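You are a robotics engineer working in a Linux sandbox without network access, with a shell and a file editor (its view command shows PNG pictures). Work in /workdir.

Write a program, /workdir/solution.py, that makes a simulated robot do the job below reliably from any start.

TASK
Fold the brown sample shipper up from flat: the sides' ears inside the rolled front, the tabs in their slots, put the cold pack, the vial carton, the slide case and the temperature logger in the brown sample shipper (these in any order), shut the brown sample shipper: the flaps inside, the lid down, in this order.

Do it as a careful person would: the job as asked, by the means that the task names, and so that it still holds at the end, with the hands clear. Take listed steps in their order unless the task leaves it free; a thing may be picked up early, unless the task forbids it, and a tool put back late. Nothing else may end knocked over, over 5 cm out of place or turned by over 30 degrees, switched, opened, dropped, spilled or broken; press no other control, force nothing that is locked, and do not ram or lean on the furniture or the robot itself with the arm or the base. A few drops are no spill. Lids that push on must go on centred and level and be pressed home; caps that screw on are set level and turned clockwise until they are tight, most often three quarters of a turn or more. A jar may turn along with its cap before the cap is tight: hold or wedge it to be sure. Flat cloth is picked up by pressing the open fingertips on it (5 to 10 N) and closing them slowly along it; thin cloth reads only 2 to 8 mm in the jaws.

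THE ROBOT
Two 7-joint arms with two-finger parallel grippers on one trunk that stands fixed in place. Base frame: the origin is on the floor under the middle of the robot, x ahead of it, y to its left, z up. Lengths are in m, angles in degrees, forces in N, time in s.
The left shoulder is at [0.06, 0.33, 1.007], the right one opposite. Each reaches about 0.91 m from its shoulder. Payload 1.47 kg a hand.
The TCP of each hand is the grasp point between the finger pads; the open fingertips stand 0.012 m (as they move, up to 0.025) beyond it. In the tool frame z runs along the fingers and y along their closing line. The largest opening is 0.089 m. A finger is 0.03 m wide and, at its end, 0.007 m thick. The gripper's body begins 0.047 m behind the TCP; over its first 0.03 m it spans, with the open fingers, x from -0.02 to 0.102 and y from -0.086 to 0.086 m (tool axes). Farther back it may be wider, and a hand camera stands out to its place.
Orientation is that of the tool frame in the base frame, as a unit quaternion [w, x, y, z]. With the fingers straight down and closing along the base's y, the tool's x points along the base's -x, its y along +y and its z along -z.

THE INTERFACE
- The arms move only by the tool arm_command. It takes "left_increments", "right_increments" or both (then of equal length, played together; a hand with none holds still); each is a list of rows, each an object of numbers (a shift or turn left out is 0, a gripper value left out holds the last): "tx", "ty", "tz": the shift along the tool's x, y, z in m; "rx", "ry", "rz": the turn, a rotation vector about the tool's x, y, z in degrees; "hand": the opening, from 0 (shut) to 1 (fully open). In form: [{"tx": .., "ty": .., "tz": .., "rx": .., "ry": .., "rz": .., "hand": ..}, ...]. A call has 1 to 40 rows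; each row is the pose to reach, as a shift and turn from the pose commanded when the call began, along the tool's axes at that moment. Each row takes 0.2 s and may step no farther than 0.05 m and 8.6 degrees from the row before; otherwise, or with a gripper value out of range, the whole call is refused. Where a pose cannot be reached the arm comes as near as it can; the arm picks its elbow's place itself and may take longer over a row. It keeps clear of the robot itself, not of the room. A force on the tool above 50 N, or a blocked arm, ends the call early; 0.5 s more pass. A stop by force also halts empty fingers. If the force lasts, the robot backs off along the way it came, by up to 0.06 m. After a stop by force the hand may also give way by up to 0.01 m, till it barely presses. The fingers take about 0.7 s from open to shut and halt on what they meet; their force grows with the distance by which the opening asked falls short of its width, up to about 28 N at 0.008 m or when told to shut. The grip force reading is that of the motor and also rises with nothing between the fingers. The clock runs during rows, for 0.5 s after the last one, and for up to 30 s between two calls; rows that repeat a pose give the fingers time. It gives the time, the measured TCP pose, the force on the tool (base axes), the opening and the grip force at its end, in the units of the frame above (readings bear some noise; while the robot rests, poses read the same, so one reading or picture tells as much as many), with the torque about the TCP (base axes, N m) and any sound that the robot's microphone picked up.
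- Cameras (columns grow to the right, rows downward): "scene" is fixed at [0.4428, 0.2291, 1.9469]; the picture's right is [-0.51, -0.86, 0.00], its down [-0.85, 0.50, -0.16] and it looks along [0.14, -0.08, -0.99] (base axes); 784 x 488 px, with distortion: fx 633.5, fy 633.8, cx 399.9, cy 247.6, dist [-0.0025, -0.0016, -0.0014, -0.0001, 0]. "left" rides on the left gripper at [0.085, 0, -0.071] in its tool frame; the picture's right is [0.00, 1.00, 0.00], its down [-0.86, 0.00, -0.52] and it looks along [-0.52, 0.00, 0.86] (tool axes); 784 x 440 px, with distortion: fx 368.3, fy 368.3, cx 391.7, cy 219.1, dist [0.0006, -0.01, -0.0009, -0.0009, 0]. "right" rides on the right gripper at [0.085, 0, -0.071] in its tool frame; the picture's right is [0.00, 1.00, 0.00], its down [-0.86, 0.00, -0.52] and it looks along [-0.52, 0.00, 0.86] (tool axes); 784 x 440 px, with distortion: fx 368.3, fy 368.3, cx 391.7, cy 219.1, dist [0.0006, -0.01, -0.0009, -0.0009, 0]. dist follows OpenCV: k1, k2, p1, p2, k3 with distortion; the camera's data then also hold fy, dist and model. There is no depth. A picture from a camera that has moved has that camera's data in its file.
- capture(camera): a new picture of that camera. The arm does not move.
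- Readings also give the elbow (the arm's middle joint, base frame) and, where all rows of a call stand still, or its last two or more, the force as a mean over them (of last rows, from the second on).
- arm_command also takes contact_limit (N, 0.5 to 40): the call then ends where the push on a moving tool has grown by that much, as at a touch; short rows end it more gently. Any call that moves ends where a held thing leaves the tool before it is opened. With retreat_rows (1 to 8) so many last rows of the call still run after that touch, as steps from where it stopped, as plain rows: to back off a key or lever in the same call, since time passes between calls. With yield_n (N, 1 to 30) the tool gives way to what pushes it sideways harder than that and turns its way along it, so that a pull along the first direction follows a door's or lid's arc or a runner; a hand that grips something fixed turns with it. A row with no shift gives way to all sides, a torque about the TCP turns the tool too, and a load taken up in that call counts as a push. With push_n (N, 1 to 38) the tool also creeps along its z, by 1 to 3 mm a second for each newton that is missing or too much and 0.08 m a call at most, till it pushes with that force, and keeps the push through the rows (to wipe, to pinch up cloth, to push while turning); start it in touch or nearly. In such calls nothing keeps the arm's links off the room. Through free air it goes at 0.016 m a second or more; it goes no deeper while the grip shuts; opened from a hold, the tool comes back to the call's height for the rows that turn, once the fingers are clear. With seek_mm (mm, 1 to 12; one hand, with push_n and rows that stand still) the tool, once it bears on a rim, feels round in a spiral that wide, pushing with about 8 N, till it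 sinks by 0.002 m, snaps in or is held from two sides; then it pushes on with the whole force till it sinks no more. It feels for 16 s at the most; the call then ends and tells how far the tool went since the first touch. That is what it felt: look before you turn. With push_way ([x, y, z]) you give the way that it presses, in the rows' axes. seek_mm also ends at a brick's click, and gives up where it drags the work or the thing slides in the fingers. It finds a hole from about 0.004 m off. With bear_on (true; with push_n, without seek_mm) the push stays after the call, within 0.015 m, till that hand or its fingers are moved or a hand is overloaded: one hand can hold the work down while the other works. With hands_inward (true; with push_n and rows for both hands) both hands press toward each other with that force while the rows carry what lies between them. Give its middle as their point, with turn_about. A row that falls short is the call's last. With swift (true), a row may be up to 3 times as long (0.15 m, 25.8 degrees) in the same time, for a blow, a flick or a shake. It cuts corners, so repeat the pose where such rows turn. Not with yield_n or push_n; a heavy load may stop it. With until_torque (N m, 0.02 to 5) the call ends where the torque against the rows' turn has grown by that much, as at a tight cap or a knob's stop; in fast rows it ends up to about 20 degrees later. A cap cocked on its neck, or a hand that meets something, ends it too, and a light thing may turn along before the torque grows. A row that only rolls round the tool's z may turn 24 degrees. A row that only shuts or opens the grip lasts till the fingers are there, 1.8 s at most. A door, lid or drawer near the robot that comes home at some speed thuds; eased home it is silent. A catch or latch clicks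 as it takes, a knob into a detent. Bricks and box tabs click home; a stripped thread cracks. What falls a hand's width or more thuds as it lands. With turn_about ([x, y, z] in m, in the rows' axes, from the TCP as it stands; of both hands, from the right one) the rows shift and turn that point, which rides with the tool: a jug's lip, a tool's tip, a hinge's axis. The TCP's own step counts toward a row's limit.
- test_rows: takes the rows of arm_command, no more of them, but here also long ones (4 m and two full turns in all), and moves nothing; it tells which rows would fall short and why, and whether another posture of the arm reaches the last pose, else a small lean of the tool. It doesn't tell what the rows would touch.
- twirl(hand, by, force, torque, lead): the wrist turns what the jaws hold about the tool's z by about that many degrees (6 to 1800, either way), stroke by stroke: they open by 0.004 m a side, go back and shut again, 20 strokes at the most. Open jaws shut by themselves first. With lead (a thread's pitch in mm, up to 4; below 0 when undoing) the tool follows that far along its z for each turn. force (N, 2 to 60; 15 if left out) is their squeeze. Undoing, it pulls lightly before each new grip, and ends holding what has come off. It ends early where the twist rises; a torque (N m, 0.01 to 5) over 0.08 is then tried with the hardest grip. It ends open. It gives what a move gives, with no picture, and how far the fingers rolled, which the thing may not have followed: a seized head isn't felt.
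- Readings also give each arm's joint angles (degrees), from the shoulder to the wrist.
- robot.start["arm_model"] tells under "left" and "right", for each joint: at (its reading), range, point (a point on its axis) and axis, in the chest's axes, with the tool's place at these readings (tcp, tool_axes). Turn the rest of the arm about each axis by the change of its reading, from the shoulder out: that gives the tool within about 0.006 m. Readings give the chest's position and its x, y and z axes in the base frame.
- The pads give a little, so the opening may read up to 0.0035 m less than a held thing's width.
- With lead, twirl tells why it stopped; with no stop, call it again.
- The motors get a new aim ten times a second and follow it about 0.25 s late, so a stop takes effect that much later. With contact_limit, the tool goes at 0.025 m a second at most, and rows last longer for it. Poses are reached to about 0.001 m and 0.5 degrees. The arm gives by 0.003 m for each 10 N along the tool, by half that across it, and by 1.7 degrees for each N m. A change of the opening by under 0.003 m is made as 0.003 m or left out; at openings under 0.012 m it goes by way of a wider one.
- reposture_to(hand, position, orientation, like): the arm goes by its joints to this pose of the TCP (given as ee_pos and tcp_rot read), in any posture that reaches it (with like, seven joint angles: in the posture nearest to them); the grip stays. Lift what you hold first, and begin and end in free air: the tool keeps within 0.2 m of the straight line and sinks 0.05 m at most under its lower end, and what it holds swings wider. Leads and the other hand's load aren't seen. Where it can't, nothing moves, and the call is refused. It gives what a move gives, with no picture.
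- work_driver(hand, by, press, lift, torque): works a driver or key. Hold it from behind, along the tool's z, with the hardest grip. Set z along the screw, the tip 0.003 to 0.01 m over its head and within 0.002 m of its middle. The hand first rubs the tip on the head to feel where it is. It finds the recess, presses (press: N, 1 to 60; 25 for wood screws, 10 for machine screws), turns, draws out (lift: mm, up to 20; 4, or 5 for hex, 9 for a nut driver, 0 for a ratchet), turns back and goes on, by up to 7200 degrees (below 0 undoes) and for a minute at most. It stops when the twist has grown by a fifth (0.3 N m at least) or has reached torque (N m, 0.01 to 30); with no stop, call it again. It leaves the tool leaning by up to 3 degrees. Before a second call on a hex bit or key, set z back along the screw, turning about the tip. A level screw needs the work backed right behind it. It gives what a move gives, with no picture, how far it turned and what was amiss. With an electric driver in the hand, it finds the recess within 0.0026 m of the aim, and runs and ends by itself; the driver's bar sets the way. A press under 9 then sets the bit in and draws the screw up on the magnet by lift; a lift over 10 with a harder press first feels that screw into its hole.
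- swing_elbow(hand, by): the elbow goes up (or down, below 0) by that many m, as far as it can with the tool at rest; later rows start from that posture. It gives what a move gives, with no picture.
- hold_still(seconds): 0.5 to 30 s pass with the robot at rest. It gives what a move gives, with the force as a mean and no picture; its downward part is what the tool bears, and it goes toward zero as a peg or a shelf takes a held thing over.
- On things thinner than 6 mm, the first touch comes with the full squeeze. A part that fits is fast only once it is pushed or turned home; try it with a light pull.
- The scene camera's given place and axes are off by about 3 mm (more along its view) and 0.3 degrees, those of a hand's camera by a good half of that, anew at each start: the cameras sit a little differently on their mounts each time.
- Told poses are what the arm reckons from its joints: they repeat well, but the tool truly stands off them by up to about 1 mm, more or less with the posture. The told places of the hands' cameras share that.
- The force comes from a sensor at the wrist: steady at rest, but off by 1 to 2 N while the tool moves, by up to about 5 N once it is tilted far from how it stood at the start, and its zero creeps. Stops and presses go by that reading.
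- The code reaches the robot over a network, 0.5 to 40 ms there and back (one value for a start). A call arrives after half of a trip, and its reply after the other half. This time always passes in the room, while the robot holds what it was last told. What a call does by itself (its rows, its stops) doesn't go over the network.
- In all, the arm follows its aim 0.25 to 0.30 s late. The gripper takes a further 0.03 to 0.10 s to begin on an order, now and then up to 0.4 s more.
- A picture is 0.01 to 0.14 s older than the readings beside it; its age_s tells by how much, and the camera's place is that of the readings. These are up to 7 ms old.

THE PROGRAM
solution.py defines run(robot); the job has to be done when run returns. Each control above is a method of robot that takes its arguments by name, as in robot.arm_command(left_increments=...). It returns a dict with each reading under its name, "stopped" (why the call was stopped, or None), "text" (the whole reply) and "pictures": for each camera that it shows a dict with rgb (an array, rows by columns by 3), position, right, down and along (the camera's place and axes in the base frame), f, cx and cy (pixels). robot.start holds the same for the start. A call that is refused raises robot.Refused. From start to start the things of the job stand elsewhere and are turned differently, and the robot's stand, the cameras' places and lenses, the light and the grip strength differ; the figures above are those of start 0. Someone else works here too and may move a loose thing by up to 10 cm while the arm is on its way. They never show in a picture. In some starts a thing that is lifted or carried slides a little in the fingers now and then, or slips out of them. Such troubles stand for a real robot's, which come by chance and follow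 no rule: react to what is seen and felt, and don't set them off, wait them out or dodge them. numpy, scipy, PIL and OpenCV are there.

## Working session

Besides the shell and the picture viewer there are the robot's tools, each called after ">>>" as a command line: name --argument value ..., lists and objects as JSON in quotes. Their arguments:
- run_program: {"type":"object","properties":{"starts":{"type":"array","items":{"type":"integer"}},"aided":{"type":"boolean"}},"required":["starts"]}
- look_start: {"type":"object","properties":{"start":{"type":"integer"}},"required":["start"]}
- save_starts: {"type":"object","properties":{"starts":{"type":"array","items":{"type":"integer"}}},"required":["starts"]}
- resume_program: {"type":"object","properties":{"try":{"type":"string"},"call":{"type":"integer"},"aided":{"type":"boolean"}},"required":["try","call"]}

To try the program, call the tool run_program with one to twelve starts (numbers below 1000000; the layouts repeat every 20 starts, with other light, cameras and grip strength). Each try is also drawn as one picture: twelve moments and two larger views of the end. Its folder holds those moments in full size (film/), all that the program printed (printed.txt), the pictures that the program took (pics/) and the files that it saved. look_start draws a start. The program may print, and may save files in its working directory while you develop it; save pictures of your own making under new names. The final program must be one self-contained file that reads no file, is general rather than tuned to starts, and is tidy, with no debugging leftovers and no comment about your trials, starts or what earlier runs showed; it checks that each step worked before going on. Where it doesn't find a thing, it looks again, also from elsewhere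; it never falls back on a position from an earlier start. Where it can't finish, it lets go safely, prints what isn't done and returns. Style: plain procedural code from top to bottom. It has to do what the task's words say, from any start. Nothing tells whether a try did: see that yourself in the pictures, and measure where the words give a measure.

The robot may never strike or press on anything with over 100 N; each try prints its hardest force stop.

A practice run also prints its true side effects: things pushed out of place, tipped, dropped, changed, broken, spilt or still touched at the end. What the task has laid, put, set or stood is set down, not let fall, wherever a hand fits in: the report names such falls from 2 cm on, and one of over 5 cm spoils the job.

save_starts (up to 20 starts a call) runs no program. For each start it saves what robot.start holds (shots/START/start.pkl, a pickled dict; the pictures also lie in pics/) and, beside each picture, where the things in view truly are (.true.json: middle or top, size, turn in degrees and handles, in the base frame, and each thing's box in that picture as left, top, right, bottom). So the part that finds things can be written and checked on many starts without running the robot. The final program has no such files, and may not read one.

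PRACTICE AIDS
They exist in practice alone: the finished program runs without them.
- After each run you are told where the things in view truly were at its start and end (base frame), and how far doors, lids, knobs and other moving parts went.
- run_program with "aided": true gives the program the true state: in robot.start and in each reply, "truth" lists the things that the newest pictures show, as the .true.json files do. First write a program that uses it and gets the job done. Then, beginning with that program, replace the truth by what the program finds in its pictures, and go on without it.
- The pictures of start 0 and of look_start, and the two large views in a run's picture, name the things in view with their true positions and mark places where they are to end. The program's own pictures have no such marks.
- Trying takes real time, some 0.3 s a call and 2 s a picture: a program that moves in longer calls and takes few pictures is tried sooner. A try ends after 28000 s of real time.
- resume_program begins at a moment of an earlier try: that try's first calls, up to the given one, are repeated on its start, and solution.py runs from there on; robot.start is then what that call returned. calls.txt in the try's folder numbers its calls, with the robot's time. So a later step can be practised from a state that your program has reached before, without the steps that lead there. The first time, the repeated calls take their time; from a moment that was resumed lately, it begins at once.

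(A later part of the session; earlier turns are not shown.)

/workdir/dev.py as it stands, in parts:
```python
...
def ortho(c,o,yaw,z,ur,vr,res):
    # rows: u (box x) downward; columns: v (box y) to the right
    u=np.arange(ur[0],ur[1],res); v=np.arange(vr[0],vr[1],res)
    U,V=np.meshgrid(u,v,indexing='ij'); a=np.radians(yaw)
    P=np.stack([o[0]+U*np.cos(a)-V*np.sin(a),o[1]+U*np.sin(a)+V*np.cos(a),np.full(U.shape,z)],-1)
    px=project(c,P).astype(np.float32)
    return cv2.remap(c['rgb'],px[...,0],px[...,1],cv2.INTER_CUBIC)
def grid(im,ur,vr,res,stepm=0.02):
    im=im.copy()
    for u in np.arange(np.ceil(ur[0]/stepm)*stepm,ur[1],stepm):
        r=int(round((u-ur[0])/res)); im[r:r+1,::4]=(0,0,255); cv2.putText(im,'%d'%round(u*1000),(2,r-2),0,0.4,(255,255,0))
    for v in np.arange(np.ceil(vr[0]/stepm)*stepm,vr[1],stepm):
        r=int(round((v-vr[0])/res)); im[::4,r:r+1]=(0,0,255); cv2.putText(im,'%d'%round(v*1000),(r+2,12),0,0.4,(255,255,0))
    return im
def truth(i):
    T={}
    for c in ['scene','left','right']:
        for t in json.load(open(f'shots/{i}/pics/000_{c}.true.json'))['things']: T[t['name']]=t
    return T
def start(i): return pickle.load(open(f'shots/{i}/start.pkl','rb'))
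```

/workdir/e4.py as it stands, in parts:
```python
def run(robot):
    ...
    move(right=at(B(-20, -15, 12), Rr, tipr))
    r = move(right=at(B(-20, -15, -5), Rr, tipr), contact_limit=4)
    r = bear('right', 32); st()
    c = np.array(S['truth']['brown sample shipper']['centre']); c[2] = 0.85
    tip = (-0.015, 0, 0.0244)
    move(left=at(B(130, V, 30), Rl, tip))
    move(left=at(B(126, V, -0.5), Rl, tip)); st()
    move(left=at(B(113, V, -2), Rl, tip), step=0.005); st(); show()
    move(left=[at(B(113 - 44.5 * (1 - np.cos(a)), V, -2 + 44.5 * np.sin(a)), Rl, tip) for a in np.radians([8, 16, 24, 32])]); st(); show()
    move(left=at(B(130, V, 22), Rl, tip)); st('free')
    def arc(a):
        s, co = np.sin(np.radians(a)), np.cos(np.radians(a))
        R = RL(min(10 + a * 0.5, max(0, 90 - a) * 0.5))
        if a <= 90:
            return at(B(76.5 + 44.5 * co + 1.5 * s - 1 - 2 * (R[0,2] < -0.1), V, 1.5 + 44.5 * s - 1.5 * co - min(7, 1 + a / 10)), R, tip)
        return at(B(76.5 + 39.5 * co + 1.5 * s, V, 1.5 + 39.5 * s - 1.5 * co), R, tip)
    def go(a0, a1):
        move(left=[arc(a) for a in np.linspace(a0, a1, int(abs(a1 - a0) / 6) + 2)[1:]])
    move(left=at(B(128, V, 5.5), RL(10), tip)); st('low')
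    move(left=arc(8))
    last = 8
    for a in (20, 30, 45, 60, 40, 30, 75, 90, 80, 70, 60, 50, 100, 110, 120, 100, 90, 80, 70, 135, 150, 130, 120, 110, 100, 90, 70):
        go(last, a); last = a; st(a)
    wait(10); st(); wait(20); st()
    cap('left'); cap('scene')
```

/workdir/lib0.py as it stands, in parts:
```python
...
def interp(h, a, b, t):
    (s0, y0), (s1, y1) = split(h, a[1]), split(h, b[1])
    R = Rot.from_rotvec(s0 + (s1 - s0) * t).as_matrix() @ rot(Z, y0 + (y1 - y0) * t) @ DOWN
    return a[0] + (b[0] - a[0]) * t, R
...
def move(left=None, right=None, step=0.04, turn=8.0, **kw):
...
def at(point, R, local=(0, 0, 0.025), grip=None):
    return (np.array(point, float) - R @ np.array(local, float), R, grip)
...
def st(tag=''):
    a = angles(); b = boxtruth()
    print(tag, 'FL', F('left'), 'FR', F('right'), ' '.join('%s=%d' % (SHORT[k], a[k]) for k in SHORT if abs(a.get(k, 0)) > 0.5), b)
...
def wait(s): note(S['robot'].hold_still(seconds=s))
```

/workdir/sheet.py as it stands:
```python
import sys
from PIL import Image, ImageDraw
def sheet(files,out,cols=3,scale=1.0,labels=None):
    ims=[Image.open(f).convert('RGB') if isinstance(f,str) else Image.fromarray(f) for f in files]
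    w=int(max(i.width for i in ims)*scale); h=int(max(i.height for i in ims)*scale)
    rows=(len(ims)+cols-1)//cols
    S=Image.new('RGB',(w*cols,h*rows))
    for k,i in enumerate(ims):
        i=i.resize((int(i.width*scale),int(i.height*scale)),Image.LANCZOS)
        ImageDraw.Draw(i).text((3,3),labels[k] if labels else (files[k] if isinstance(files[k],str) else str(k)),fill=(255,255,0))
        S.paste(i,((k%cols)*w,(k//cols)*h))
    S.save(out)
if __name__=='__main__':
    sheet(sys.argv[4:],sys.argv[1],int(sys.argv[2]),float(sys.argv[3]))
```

>>> run_program --starts '[19]' --aided true

```text
start 19: the program ran to its end; ended at 91 s after 43 calls; force stops 0; side effects: shipper is still touched; picture: runs/012_start19/film.png
truly, at the start (base frame, m): brown sample shipper middle [0.465, 0.198, 0.851], turned 0.0 degrees; cold pack middle [0.414, -0.04, 0.858], turned -74.0 degrees; brown sample shipper inside top [0.465, 0.2, 0.853], turned 0.0 degrees; vial carton middle [0.506, -0.083, 0.861], turned -88.0 degrees; slide case middle [0.571, -0.143, 0.858], turned -96.0 degrees; temperature logger middle [0.645, -0.132, 0.858], turned -81.0 degrees; brown sample shipper left side middle [0.366, 0.198, 0.851], turned to -0.0 degrees (shut 90.0, open 0.0); brown sample shipper inner wall middle [0.465, 0.033, 0.851], turned to 0.0 degrees (shut 90.0, open 0.0); brown sample shipper left front ear middle [0.366, 0.081, 0.851], turned to -0.0 degrees (shut 90.0, open 0.0); brown sample shipper wall top middle [0.465, 0.058, 0.851], turned to 0.0 degrees (shut 90.0, open 0.0); brown sample shipper left back ear middle [0.366, 0.312, 0.851], turned to 0.0 degrees (shut 90.0, open 0.0); brown sample shipper front wall middle [0.465, 0.084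, 0.851], turned to -0.0 degrees (shut 90.0, open 0.0); brown sample shipper back wall middle [0.465, 0.313, 0.851], turned to -0.0 degrees (shut 90.0, open 0.0); brown sample shipper right side middle [0.564, 0.198, 0.851], turned to 0.0 degrees (shut 90.0, open 0.0); brown sample shipper right front ear middle [0.564, 0.082, 0.851], turned to -0.0 degrees (shut 90.0, open 0.0); brown sample shipper left lid wing middle [0.375, 0.424, 0.851], turned to 0.0 degrees (shut 90.0, open 0.0)
truly, at the end (base frame, m): brown sample shipper middle [0.466, 0.202, 0.851], turned 1.0 degrees; cold pack middle [0.414, -0.04, 0.858], turned -74.0 degrees; brown sample shipper inside top [0.466, 0.204, 0.853], turned 1.0 degrees; vial carton middle [0.506, -0.083, 0.861], turned -88.0 degrees; slide case middle [0.571, -0.143, 0.858], turned -96.0 degrees; temperature logger middle [0.645, -0.132, 0.858], turned -81.0 degrees; brown sample shipper right side middle [0.565, 0.203, 0.854], turned to 7.4 degrees (shut 90.0, open 0.0); brown sample shipper front wall middle [0.468, 0.088, 0.852], turned to 0.1 degrees (shut 90.0, open 0.0); brown sample shipper left side middle [0.367, 0.201, 0.852], turned to 0.1 degrees (shut 90.0, open 0.0); brown sample shipper wall top middle [0.468, 0.062, 0.852], turned to -0.0 degrees (shut 90.0, open 0.0); brown sample shipper right back ear middle [0.564, 0.317, 0.854], turned to 0.0 degrees (shut 90.0, open 0.0); brown sample shipper left front ear middle [0.369, 0.084, 0.852], turned to 0.0 degrees (shut 90.0, open 0.0); brown sample shipper inner wall middle [0.469, 0.036, 0.852], turned to -0.0 degrees (shut 90.0, open 0.0); brown sample shipper right front ear middle [0.567, 0.087, 0.854], turned to 0.0 degrees (shut 90.0, open 0.0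); brown sample shipper back wall middle [0.465, 0.316, 0.851], turned to 0.1 degrees (shut 90.0, open 0.0); brown sample shipper left back ear middle [0.366, 0.314, 0.852], turned to 0.1 degrees (shut 90.0, open 0.0)
truly, parts that move: brown sample shipper left side turns from 90 (shut) to 0 (open) degrees: -0 at the start, -0 to 0.1 on the way, 0.1 at the end; brown sample shipper inner wall turns from 90 (shut) to 0 (open) degrees: 0 at the start, 0 to 0 on the way, -0 at the end; brown sample shipper left front ear turns from 90 (shut) to 0 (open) degrees: -0 at the start, -0 to -0 on the way, 0 at the end; brown sample shipper wall top turns from 90 (shut) to 0 (open) degrees: 0 at the start, 0 to 0 on the way, -0 at the end; brown sample shipper left back ear turns from 90 (shut) to 0 (open) degrees: 0 at the start, 0 to 0.1 on the way, 0.1 at the end; brown sample shipper front wall turns from 90 (shut) to 0 (open) degrees: -0 at the start, -0 to 0.1 on the way, 0.1 at the end; brown sample shipper back wall turns from 90 (shut) to 0 (open) degrees: -0 at the start, -0 to 0.1 on the way, 0.1 at the end; brown sample shipper right side turns from 90 (shut) to 0 (open) degrees: 0 at the start, 0 to 14.9 on the way, 7.4 at the end
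, 29.5, 88.7]
free FL [-0.5 -0.2  0. ] FR [-7.3 -7.6 31.5] RS=6 ([0.465, 0.2, 0.851], 1.0, 0)
low FL [-0.7 -1.  -0.3] FR [-6.9 -7.2 31.1] RS=6 ([0.465, 0.2, 0.851], 1.0, 0)
20 FL [ 5.5 -1.   0.3] FR [-7.2 -7.3 31.7] RS=14 ([0.465, 0.201, 0.851], 1.0, 0)
30 FL [-0.3 -1.4  0.2] FR [-7.2 -7.3 31.5] RS=7 ([0.465, 0.201, 0.851], 1.0, 0)
45 FL [-0.8 -1.4 -0.4] FR [-6.4 -6.9 30.7] RS=7 ([0.465, 0.201, 0.851], 1.0, 0)
60 FL [-0.6 -1.1 -0.5] FR [-6.7 -6.9 31.2] RS=7 ([0.465, 0.201, 0.851], 1.0, 0)
40 FL [ 0.1 -0.9  0. ] FR [-7.  -7.1 31.4] RS=7 ([0.465, 0.201, 0.851], 1.0, 0)
30 FL [-0.6 -1.1 -0.3] FR [-6.3 -6.4 30.9] RS=7 ([0.465, 0.201, 0.851], 1.0, 0)
75 FL [-0.5 -0.8 -0.2] FR [-5.8 -6.  30.7] RS=7 ([0.465, 0.201, 0.851], 1.0, 0)
90 FL [-0.2 -0.2  0.1] FR [-5.3 -5.2 30.1] RS=7 ([0.465, 0.201, 0.851], 1.0, 0)
80 FL [-0.2  0.2  0. ] FR [-5.8 -5.4 30.6] RS=7 ([0.465, 0.201, 0.851], 1.0, 0)
70 FL [-0.3 -0.8  0.3] FR [-6.  -5.4 30.7] RS=7 ([0.465, 0.201, 0.851], 1.0, 0)
60 FL [-0.7 -0.5  0.6] FR [-5.5 -4.8 30.2] RS=7 ([0.465, 0.201, 0.851], 1.0, 0)
50 FL [-0.6 -1.3  0.2] FR [-5.9 -5.3 30.6] RS=7 ([0.465, 0.201, 0.851], 1.0, 0)
100 FL [ 0.  -1.   0.4] FR [-5.1 -4.8 29.8] RS=7 ([0.465, 0.201, 0.851], 1.0, 0)
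110 FL [-0.2 -0.4  0.2] FR [-5.4 -5.  30.3] RS=7 ([0.465, 0.201, 0.851], 1.0, 0)
120 FL [-0.3  0.   0.3] FR [-5.4 -5.2 30.3] RS=7 ([0.465, 0.201, 0.851], 1.0, 0)
100 FL [-0.2 -0.6  0.1] FR [-5.4 -4.9 30.5] RS=7 ([0.465, 0.201, 0.851], 1.0, 0)
90 FL [-0.5 -0.6  0.2] FR [-5.2 -4.8 30.1] RS=7 ([0.465, 0.201, 0.851], 1.0, 0)
80 FL [-0.1 -0.4  0.4] FR [-5.9 -5.7 31.5] RS=7 ([0.466, 0.201, 0.851], 1.0, 0)
70 FL [ 0.1 -0.8 -0.2] FR [-6.1 -5.8 31.8] RS=7 ([0.466, 0.201, 0.851], 1.0, 0)
135 FL [-0.1 -0.3 -0.1] FR [-5.8 -5.5 31.7] RS=7 ([0.466, 0.201, 0.851], 1.0, 0)
150 FL [-0.1 -0.4  0.5] FR [-5.6 -5.4 31.6] RS=7 ([0.466, 0.201, 0.851], 1.0, 0)
130 FL [-0.3 -0.5  0. ] FR [-5.6 -5.4 31.5] RS=7 ([0.466, 0.201, 0.851], 1.0, 0)
120 FL [-0.1 -0.6 -0.3] FR [-5.6 -5.2 31.4] RS=7 ([0.466, 0.201, 0.851], 1.0, 0)
110 FL [ 0.1 -0.4  0.1] FR [-5.4 -5.2 31.4] RS=7 ([0.466, 0.201, 0.851], 1.0, 0)
100 FL [ 0.  -0.4  0.3] FR [-5.5 -5.2 31.5] RS=7 ([0.466, 0.201, 0.851], 1.0, 0)
90 FL [-0.5 -0.3  0.1] FR [-5.5 -5.1 31.4] RS=7 ([0.466, 0.201, 0.851], 1.0, 0)
70 FL [-0.5 -1.1  0.2] FR [-5.7 -4.9 31.5] RS=7 ([0.466, 0.201, 0.851], 1.0, 0)
 FL [-0.6 -1.1  0.2] FR [-5.1 -4.4 31.1] RS=7 ([0.466, 0.202, 0.851], 1.0, 0)
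 FL [-0.6 -0.8  0.2] FR [-4.6 -3.7 30.7] RS=7 ([0.466, 0.202, 0.851], 1.0, 0)
```

```bash
cd /workdir; head -18 runs/012_start19/printed.txt | cut -c1-200
```

```text
 FL [-0.1  0.  -0.3] FR [-4.8 -6.2 25. ]  ([0.466, 0.199, 0.851], 0.0, 0)
 FL [-0.7  0.3  1.7] FR [-6.5 -8.3 31.5]  ([0.466, 0.199, 0.851], 0.0, 0)
 FL [14.8  2.2 -0.1] FR [-7.  -7.8 31.6] RS=2 ([0.465, 0.2, 0.851], 1.0, 0)
 t=20.8
   left [0.6004 0.2273 0.8763] err [6.4 3.3 3.9] 1.3 F [14.8, 2.2, -0.1] w 0.0 q [47.4, 25.4, -41.3, 106.5, 20.0, 54.3, -2.7]
   right [0.4471 0.1588 0.8798] err [ 0.2  1.  -0.2] 0.8 F [-7.0, -7.8, 31.6] w 0.0464 q [46.4, 22.5, 0.9, 111.5, 57.7, 29.6, 88.9]
 FL [-0.3 -0.2  0.2] FR [-7.3 -7.8 31.8] RS=6 ([0.465, 0.2, 0.851], 1.0, 0)
 t=22.2
   left [0.5863 0.225  0.896 ] err [-0.9381  1.      0.0186] 0.2 F [-0.3, -0.2, 0.2] w 0.0 q [48.9, 21.9, -42.2, 107.2, 17.2, 57.4, -0.8]
   right [0.4463 0.1591 0.8799] err [-0.6  1.3 -0.1] 0.7 F [-7.3, -7.8, 31.8] w 0.0464 q [46.4, 22.5, 1.0, 111.5, 57.7, 29.5, 88.7]
free FL [-0.5 -0.2  0. ] FR [-7.3 -7.6 31.5] RS=6 ([0.465, 0.2, 0.851], 1.0, 0)
low FL [-0.7 -1.  -0.3] FR [-6.9 -7.2 31.1] RS=6 ([0.465, 0.2, 0.851], 1.0, 0)
20 FL [ 5.5 -1.   0.3] FR [-7.2 -7.3 31.7] RS=14 ([0.465, 0.201, 0.851], 1.0, 0)
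30 FL [-0.3 -1.4  0.2] FR [-7.2 -7.3 31.5] RS=7 ([0.465, 0.201, 0.851], 1.0, 0)
45 FL [-0.8 -1.4 -0.4] FR [-6.4 -6.9 30.7] RS=7 ([0.465, 0.201, 0.851], 1.0, 0)
60 FL [-0.6 -1.1 -0.5] FR [-6.7 -6.9 31.2] RS=7 ([0.465, 0.201, 0.851], 1.0, 0)
40 FL [ 0.1 -0.9  0. ] FR [-7.  -7.1 31.4] RS=7 ([0.465, 0.201, 0.851], 1.0, 0)
30 FL [-0.6 -1.1 -0.3] FR [-6.3 -6.4 30.9] RS=7 ([0.465, 0.201, 0.851], 1.0, 0)
```

```bash
cd /workdir; python3 - <<'E'
s=open('e4.py').read()
a=s.index("    move(left=[at(B(113 - 44.5"); b=s.index("    wait(10)")
s=s[:a]+'''    move(left=[at(B(113 - 44.5 * (1 - np.cos(a)), V, -2 + 44.5 * np.sin(a)), Rl, tip) for a in np.radians([5, 10, 15, 20])]); st('lift')
    move(left=at(B(130, V, 14), Rl, tip)); st('free')
    def arc(a):
        s, co = np.sin(np.radians(a)), np.cos(np.radians(a))
        k = np.interp(a, [30, 60], [7, 2.5])
        d = np.interp(a, [0, 50, 85], [5.5, 5.5, 10])
        if a <= 90:
            return at(B(76.5 + 44.5 * co + 1.5 * s - k, V, 1.5 + 44.5 * s - 1.5 * co - d), Rl, tip)
        return at(B(76.5 + 35 * co + 1.5 * s - k * s, V, 1.5 + 35 * s - 1.5 * co + k * co), Rl, tip)
    def go(a0, a1):
        move(left=[arc(a) for a in np.linspace(a0, a1, int(abs(a1 - a0) / 6) + 2)[1:]])
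    move(left=at(B(128, V, -0.3), Rl, tip)); st('low')
    move(left=arc(5), step=0.005); st('in')
    last = 5
    for a in (20, 30, 45, 60, 75, 90, 80, 70, 60, 50, 100, 110, 120, 100, 90, 80, 70, 135, 150, 130, 120, 110, 100, 90, 70):
        go(last, a); last = a; st(a)
'''+s[b:]
open('e4.py','w').write(s)
E
cat lib0.py e4.py > solution.py
```

```text
(no output)
```

>>> run_program --starts '[19]' --aided true

```text
start 19: the program ran to its end; ended at 88 s after 41 calls; force stops 1, the hardest at 50 N; side effects: shipper is still touched; shipper right side is still touched; picture: runs/013_start19/film.png
truly, at the start (base frame, m): brown sample shipper middle [0.465, 0.198, 0.851], turned 0.0 degrees; cold pack middle [0.414, -0.04, 0.858], turned -74.0 degrees; brown sample shipper inside top [0.465, 0.2, 0.853], turned 0.0 degrees; vial carton middle [0.506, -0.083, 0.861], turned -88.0 degrees; slide case middle [0.571, -0.143, 0.858], turned -96.0 degrees; temperature logger middle [0.645, -0.132, 0.858], turned -81.0 degrees; brown sample shipper left side middle [0.366, 0.198, 0.851], turned to -0.0 degrees (shut 90.0, open 0.0); brown sample shipper inner wall middle [0.465, 0.033, 0.851], turned to 0.0 degrees (shut 90.0, open 0.0); brown sample shipper left front ear middle [0.366, 0.081, 0.851], turned to -0.0 degrees (shut 90.0, open 0.0); brown sample shipper wall top middle [0.465, 0.058, 0.851], turned to 0.0 degrees (shut 90.0, open 0.0); brown sample shipper left back ear middle [0.366, 0.312, 0.851], turned to 0.0 degrees (shut 90.0, open 0.0); brown sample shipper front wall middle [0.465, 0.084, 0.851], turned to -0.0 degrees (shut 90.0, open 0.0); brown sample shipper back wall middle [0.465, 0.313, 0.851], turned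 to -0.0 degrees (shut 90.0, open 0.0); brown sample shipper right side middle [0.564, 0.198, 0.851], turned to 0.0 degrees (shut 90.0, open 0.0); brown sample shipper right front ear middle [0.564, 0.082, 0.851], turned to -0.0 degrees (shut 90.0, open 0.0); brown sample shipper left lid wing middle [0.375, 0.424, 0.851], turned to 0.0 degrees (shut 90.0, open 0.0)
truly, at the end (base frame, m): brown sample shipper middle [0.465, 0.203, 0.851], turned 1.0 degrees; cold pack middle [0.414, -0.04, 0.858], turned -74.0 degrees; brown sample shipper inside top [0.465, 0.205, 0.853], turned 1.0 degrees; vial carton middle [0.506, -0.083, 0.861], turned -88.0 degrees; slide case middle [0.571, -0.143, 0.858], turned -96.0 degrees; temperature logger middle [0.645, -0.132, 0.858], turned -81.0 degrees; brown sample shipper right side middle [0.548, 0.205, 0.873], turned to 72.9 degrees (shut 90.0, open 0.0); brown sample shipper front wall middle [0.467, 0.089, 0.852], turned to 0.1 degrees (shut 90.0, open 0.0); brown sample shipper left side middle [0.366, 0.201, 0.852], turned to 0.1 degrees (shut 90.0, open 0.0); brown sample shipper wall top middle [0.468, 0.063, 0.852], turned to -0.0 degrees (shut 90.0, open 0.0); brown sample shipper right back ear middle [0.546, 0.319, 0.873], turned to -1.1 degrees (shut 90.0, open 0.0); brown sample shipper left front ear middle [0.368, 0.085, 0.852], turned to 0.0 degrees (shut 90.0, open 0.0); brown sample shipper right front ear middle [0.551, 0.088, 0.873], turned to -1.1 degrees (shut 90.0, open 0.0); brown sample shipper inner wall middle [0.468, 0.038, 0.852], turned to -0.0 degrees (shut 90.0, open 0.0); brown sample shipper back wall middle [0.463, 0.318, 0.851], turned to 0.1 degrees (shut 90.0, open 0.0); brown sample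 shipper left back ear middle [0.364, 0.315, 0.852], turned to 0.1 degrees (shut 90.0, open 0.0)
truly, parts that move: brown sample shipper left side turns from 90 (shut) to 0 (open) degrees: -0 at the start, -0 to 0.1 on the way, 0.1 at the end; brown sample shipper inner wall turns from 90 (shut) to 0 (open) degrees: 0 at the start, 0 to 0 on the way, -0 at the end; brown sample shipper left front ear turns from 90 (shut) to 0 (open) degrees: -0 at the start, -0 to -0 on the way, 0 at the end; brown sample shipper wall top turns from 90 (shut) to 0 (open) degrees: 0 at the start, 0 to 0 on the way, -0 at the end; brown sample shipper left back ear turns from 90 (shut) to 0 (open) degrees: 0 at the start, 0 to 0.1 on the way, 0.1 at the end; brown sample shipper front wall turns from 90 (shut) to 0 (open) degrees: -0 at the start, -0 to 0.1 on the way, 0.1 at the end; brown sample shipper back wall turns from 90 (shut) to 0 (open) degrees: -0 at the start, -0 to 0.1 on the way, 0.1 at the end; brown sample shipper right side turns from 90 (shut) to 0 (open) degrees: 0 at the start, 0 to 138 on the way, 72.9 at the end
] RS=4 ([0.464, 0.201, 0.851], 1.0, 0)
low FL [-0.4 -0.1  1.2] FR [-6.4 -7.  30.9] RS=4 ([0.464, 0.201, 0.851], 1.0, 0)
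in FL [11.1 -0.7  0.1] FR [-6.7 -7.3 31.4] RS=5 ([0.464, 0.202, 0.851], 1.0, 0)
20 FL [11.7 -0.2 -1.6] FR [-7.1 -6.9 31.4] RS=17 ([0.464, 0.202, 0.851], 1.0, 0)
30 FL [10.7  0.6 -0.6] FR [-6.8 -6.8 31.3] RS=28 ([0.463, 0.202, 0.851], 1.0, 0)
45 FL [ 7.1  0.3 -0.5] FR [-7.  -6.8 31.3] RS=42 ([0.463, 0.202, 0.851], 1.0, 0)
60 FL [6.  1.1 0.7] FR [-6.8 -6.6 31.3] RS=54 ([0.463, 0.202, 0.851], 1.0, 0)
75 FL [5.6 0.4 2.7] FR [-6.8 -6.6 31.2] RS=69 ([0.463, 0.202, 0.851], 1.0, 0)
90 FL [ 4.2 -0.7  1.7] FR [-6.7 -6.5 31. ] RS=86 ([0.463, 0.202, 0.851], 1.0, 0)
80 FL [2.3 0.  0.1] FR [-6.6 -6.4 31.1] RS=78 ([0.463, 0.202, 0.851], 1.0, 0)
70 FL [ 1.9  0.3 -0.3] FR [-6.6 -6.3 31.1] RS=69 ([0.463, 0.202, 0.851], 1.0, 0)
60 FL [ 1.1 -0.1 -0.4] FR [-6.3 -5.5 30.5] RS=59 ([0.464, 0.202, 0.851], 1.0, 0)
50 FL [1.1 0.5 0.2] FR [-6.4 -6.1 31. ] RS=52 ([0.464, 0.202, 0.851], 1.0, 0)
100 FL [ 4.  -0.1  1.7] FR [-6.2 -5.9 30.9] RS=95 ([0.464, 0.202, 0.851], 1.0, 0)
110 FL [ 3.7 -0.9  3.6] FR [-6.1 -5.9 30.9] RS=104 ([0.464, 0.202, 0.851], 1.0, 0)
120 FL [ 3.1 -0.6  4.4] FR [-6.  -5.8 30.8] RS=114 ([0.464, 0.202, 0.851], 1.0, 0)
100 FL [2.3 0.2 1.9] FR [-6.2 -5.7 30.8] RS=98 ([0.464, 0.202, 0.851], 1.0, 0)
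90 FL [1.5 0.3 0.6] FR [-6.3 -5.8 31. ] RS=89 ([0.464, 0.202, 0.851], 1.0, 0)
80 FL [1.2 0.2 0.3] FR [-6.3 -5.8 30.9] RS=80 ([0.464, 0.202, 0.851], 1.0, 0)
70 FL [ 0.4 -0.1  0.3] FR [-5.9 -5.5 30.7] RS=70 ([0.464, 0.203, 0.851], 1.0, 0)
135 FL [ 2.9 -1.8  4. ] FR [-5.7 -5.2 30.5] RS=130 ([0.464, 0.203, 0.851], 1.0, 0)
150 FL [ 3.3  0.1 10.4] FR [-5.7 -5.2 30.6] RS=138 RFe=-5 RBe=-5 ([0.464, 0.203, 0.851], 1.0, 0)
130 FL [ 1.2 -1.1  2.7] FR [-5.9 -5.1 30.7] RS=129 RFe=-1 RBe=-1 ([0.464, 0.203, 0.851], 1.0, 0)
120 FL [ 2.1 -0.3  0.9] FR [-5.9 -5.3 30.7] RS=121 RFe=-1 RBe=-1 ([0.464, 0.203, 0.851], 1.0, 0)
110 FL [1.6 0.8 0.5] FR [-5.9 -5.2 30.7] RS=110 RFe=-1 RBe=-1 ([0.464, 0.203, 0.851], 1.0, 0)
100 FL [ 1.  -1.2  0.3] FR [-5.6 -5.2 30.5] RS=100 RFe=-1 RBe=-1 ([0.464, 0.203, 0.851], 1.0, 0)
90 FL [0.9 0.  0.6] FR [-5.7 -4.9 30.5] RS=90 RFe=-1 RBe=-1 ([0.464, 0.203, 0.851], 1.0, 0)
70 FL [ 0.  -0.6 -0.1] FR [-5.5 -4.9 30.6] RS=72 RFe=-1 RBe=-1 ([0.464, 0.203, 0.851], 1.0, 0)
 FL [-0.4 -0.8  0.2] FR [-5.  -4.2 30.3] RS=72 RFe=-1 RBe=-1 ([0.464, 0.203, 0.851], 1.0, 0)
 FL [-0.1 -0.6  0. ] FR [-4.7 -3.8 31. ] RS=72 RFe=-1 RBe=-1 ([0.465, 0.203, 0.851], 1.0, 0)
```

```bash
cd /workdir; head -16 runs/013_start19/printed.txt | cut -c1-200
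```

```text
STOP stopped in row 4 (right hand): the force on the tool passed its limit at 50 N (the readings are from after the stop); the commanded pose is now the measured one
 FL [-0.2 -0.3  0.1] FR [-4.3 -6.5 23.4]  ([0.466, 0.2, 0.851], 0.0, 0)
 FL [-1.3  0.1  3.3] FR [-6.3 -8.8 31.8]  ([0.466, 0.2, 0.851], 0.0, 0)
 FL [14.6  1.5  0.1] FR [-6.7 -8.4 31.9] RS=1 ([0.465, 0.201, 0.851], 1.0, 0)
 t=20.4
   left [0.6    0.2282 0.8756] err [6.  3.2 3.2] 1.3 F [14.6, 1.5, 0.1] w 0.0 q [46.9, 25.1, -40.8, 106.8, 19.6, 54.0, -2.5]
   right [0.4462 0.1587 0.8797] err [-0.4  0.9 -0.3] 0.6 F [-6.7, -8.4, 31.9] w 0.0477 q [45.7, 22.5, 1.6, 111.5, 57.7, 29.8, 88.4]
lift FL [14.6  2.6 -0.9] FR [-7.  -7.8 31.6] RS=20 ([0.464, 0.201, 0.851], 1.0, 0)
free FL [-0.3 -0.2  0.1] FR [-6.7 -7.5 31.4] RS=4 ([0.464, 0.201, 0.851], 1.0, 0)
low FL [-0.4 -0.1  1.2] FR [-6.4 -7.  30.9] RS=4 ([0.464, 0.201, 0.851], 1.0, 0)
in FL [11.1 -0.7  0.1] FR [-6.7 -7.3 31.4] RS=5 ([0.464, 0.202, 0.851], 1.0, 0)
20 FL [11.7 -0.2 -1.6] FR [-7.1 -6.9 31.4] RS=17 ([0.464, 0.202, 0.851], 1.0, 0)
30 FL [10.7  0.6 -0.6] FR [-6.8 -6.8 31.3] RS=28 ([0.463, 0.202, 0.851], 1.0, 0)
45 FL [ 7.1  0.3 -0.5] FR [-7.  -6.8 31.3] RS=42 ([0.463, 0.202, 0.851], 1.0, 0)
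60 FL [6.  1.1 0.7] FR [-6.8 -6.6 31.3] RS=54 ([0.463, 0.202, 0.851], 1.0, 0)
75 FL [5.6 0.4 2.7] FR [-6.8 -6.6 31.2] RS=69 ([0.463, 0.202, 0.851], 1.0, 0)
```

```bash
cd /workdir
python3 - <<'E'
from dev import *
import collections
A=collections.defaultdict(dict)
for i in range(20):
    for n,t in truth(i).items():
        if 'shipper' in n or n in('cold pack','vial carton','slide case','temperature logger'): continue
        if 'size' in t and 'centre' in t: A[n][i]=t
for n in A:
    i=min(A[n]); t=A[n][i]; print(n,sorted(A[n]),t['centre'],t['size'],t.get('yaw'),t.get('foot_top_z'))
ims=[]
for i in range(20):
    d=start(i); t=truth(i)['brown sample shipper']
    ur=(-0.2,0.45); vr=(-0.5,0.6); res=0.0023
    c=t['centre']
    a=ortho(d['pictures']['scene'],c,0,0.85,ur,vr,res)
    a=grid(a,ur,vr,res,0.1)
    ims.append(a)
from sheet import sheet
sheet(ims,'v/s.png',4)
E
```

```text
thumb nut [0, 6, 10, 16] [0.585, -0.403, 0.876] [0.027, 0.027, 0.016] -90.0 [0.868, 0.884]
purple vial [0, 6, 10] [0.501, -0.445, 0.876] [0.015, 0.015, 0.045] -90.0 [0.854, 0.899]
red vial [0, 10] [0.543, -0.445, 0.876] [0.015, 0.015, 0.045] -90.0 [0.854, 0.899]
sample pot cap [3, 8] [0.669, 0.004, 0.901] [0.034, 0.034, 0.012] -90.0 [0.895, 0.907]
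sample pot [8] [0.619, -0.146, 0.877] [0.032, 0.032, 0.054] -90.0 [0.85, 0.904]
blue vial [10] [0.543, -0.487, 0.876] [0.015, 0.015, 0.045] -90.0 [0.854, 0.899]
yellow vial [10] [0.585, -0.445, 0.876] [0.015, 0.015, 0.045] -90.0 [0.854, 0.899]
vial holder [10] [0.585, -0.445, 0.888] [0.124, 0.208, 0.076] -90.0 [0.85, 0.926]
hand pipette [11] [0.64, -0.35, 0.985] [0.034, 0.034, 0.183] -90.0 [0.894, 1.077]
glass vial [13] [0.67, 0.17, 0.943] [0.009, 0.009, 0.06] -62.0 [0.914, 0.973]
used pipette tip [14, 15] [0.617, 0.043, 0.853] [0.01, 0.01, 0.088] -160.0 [0.844, 0.862]
```

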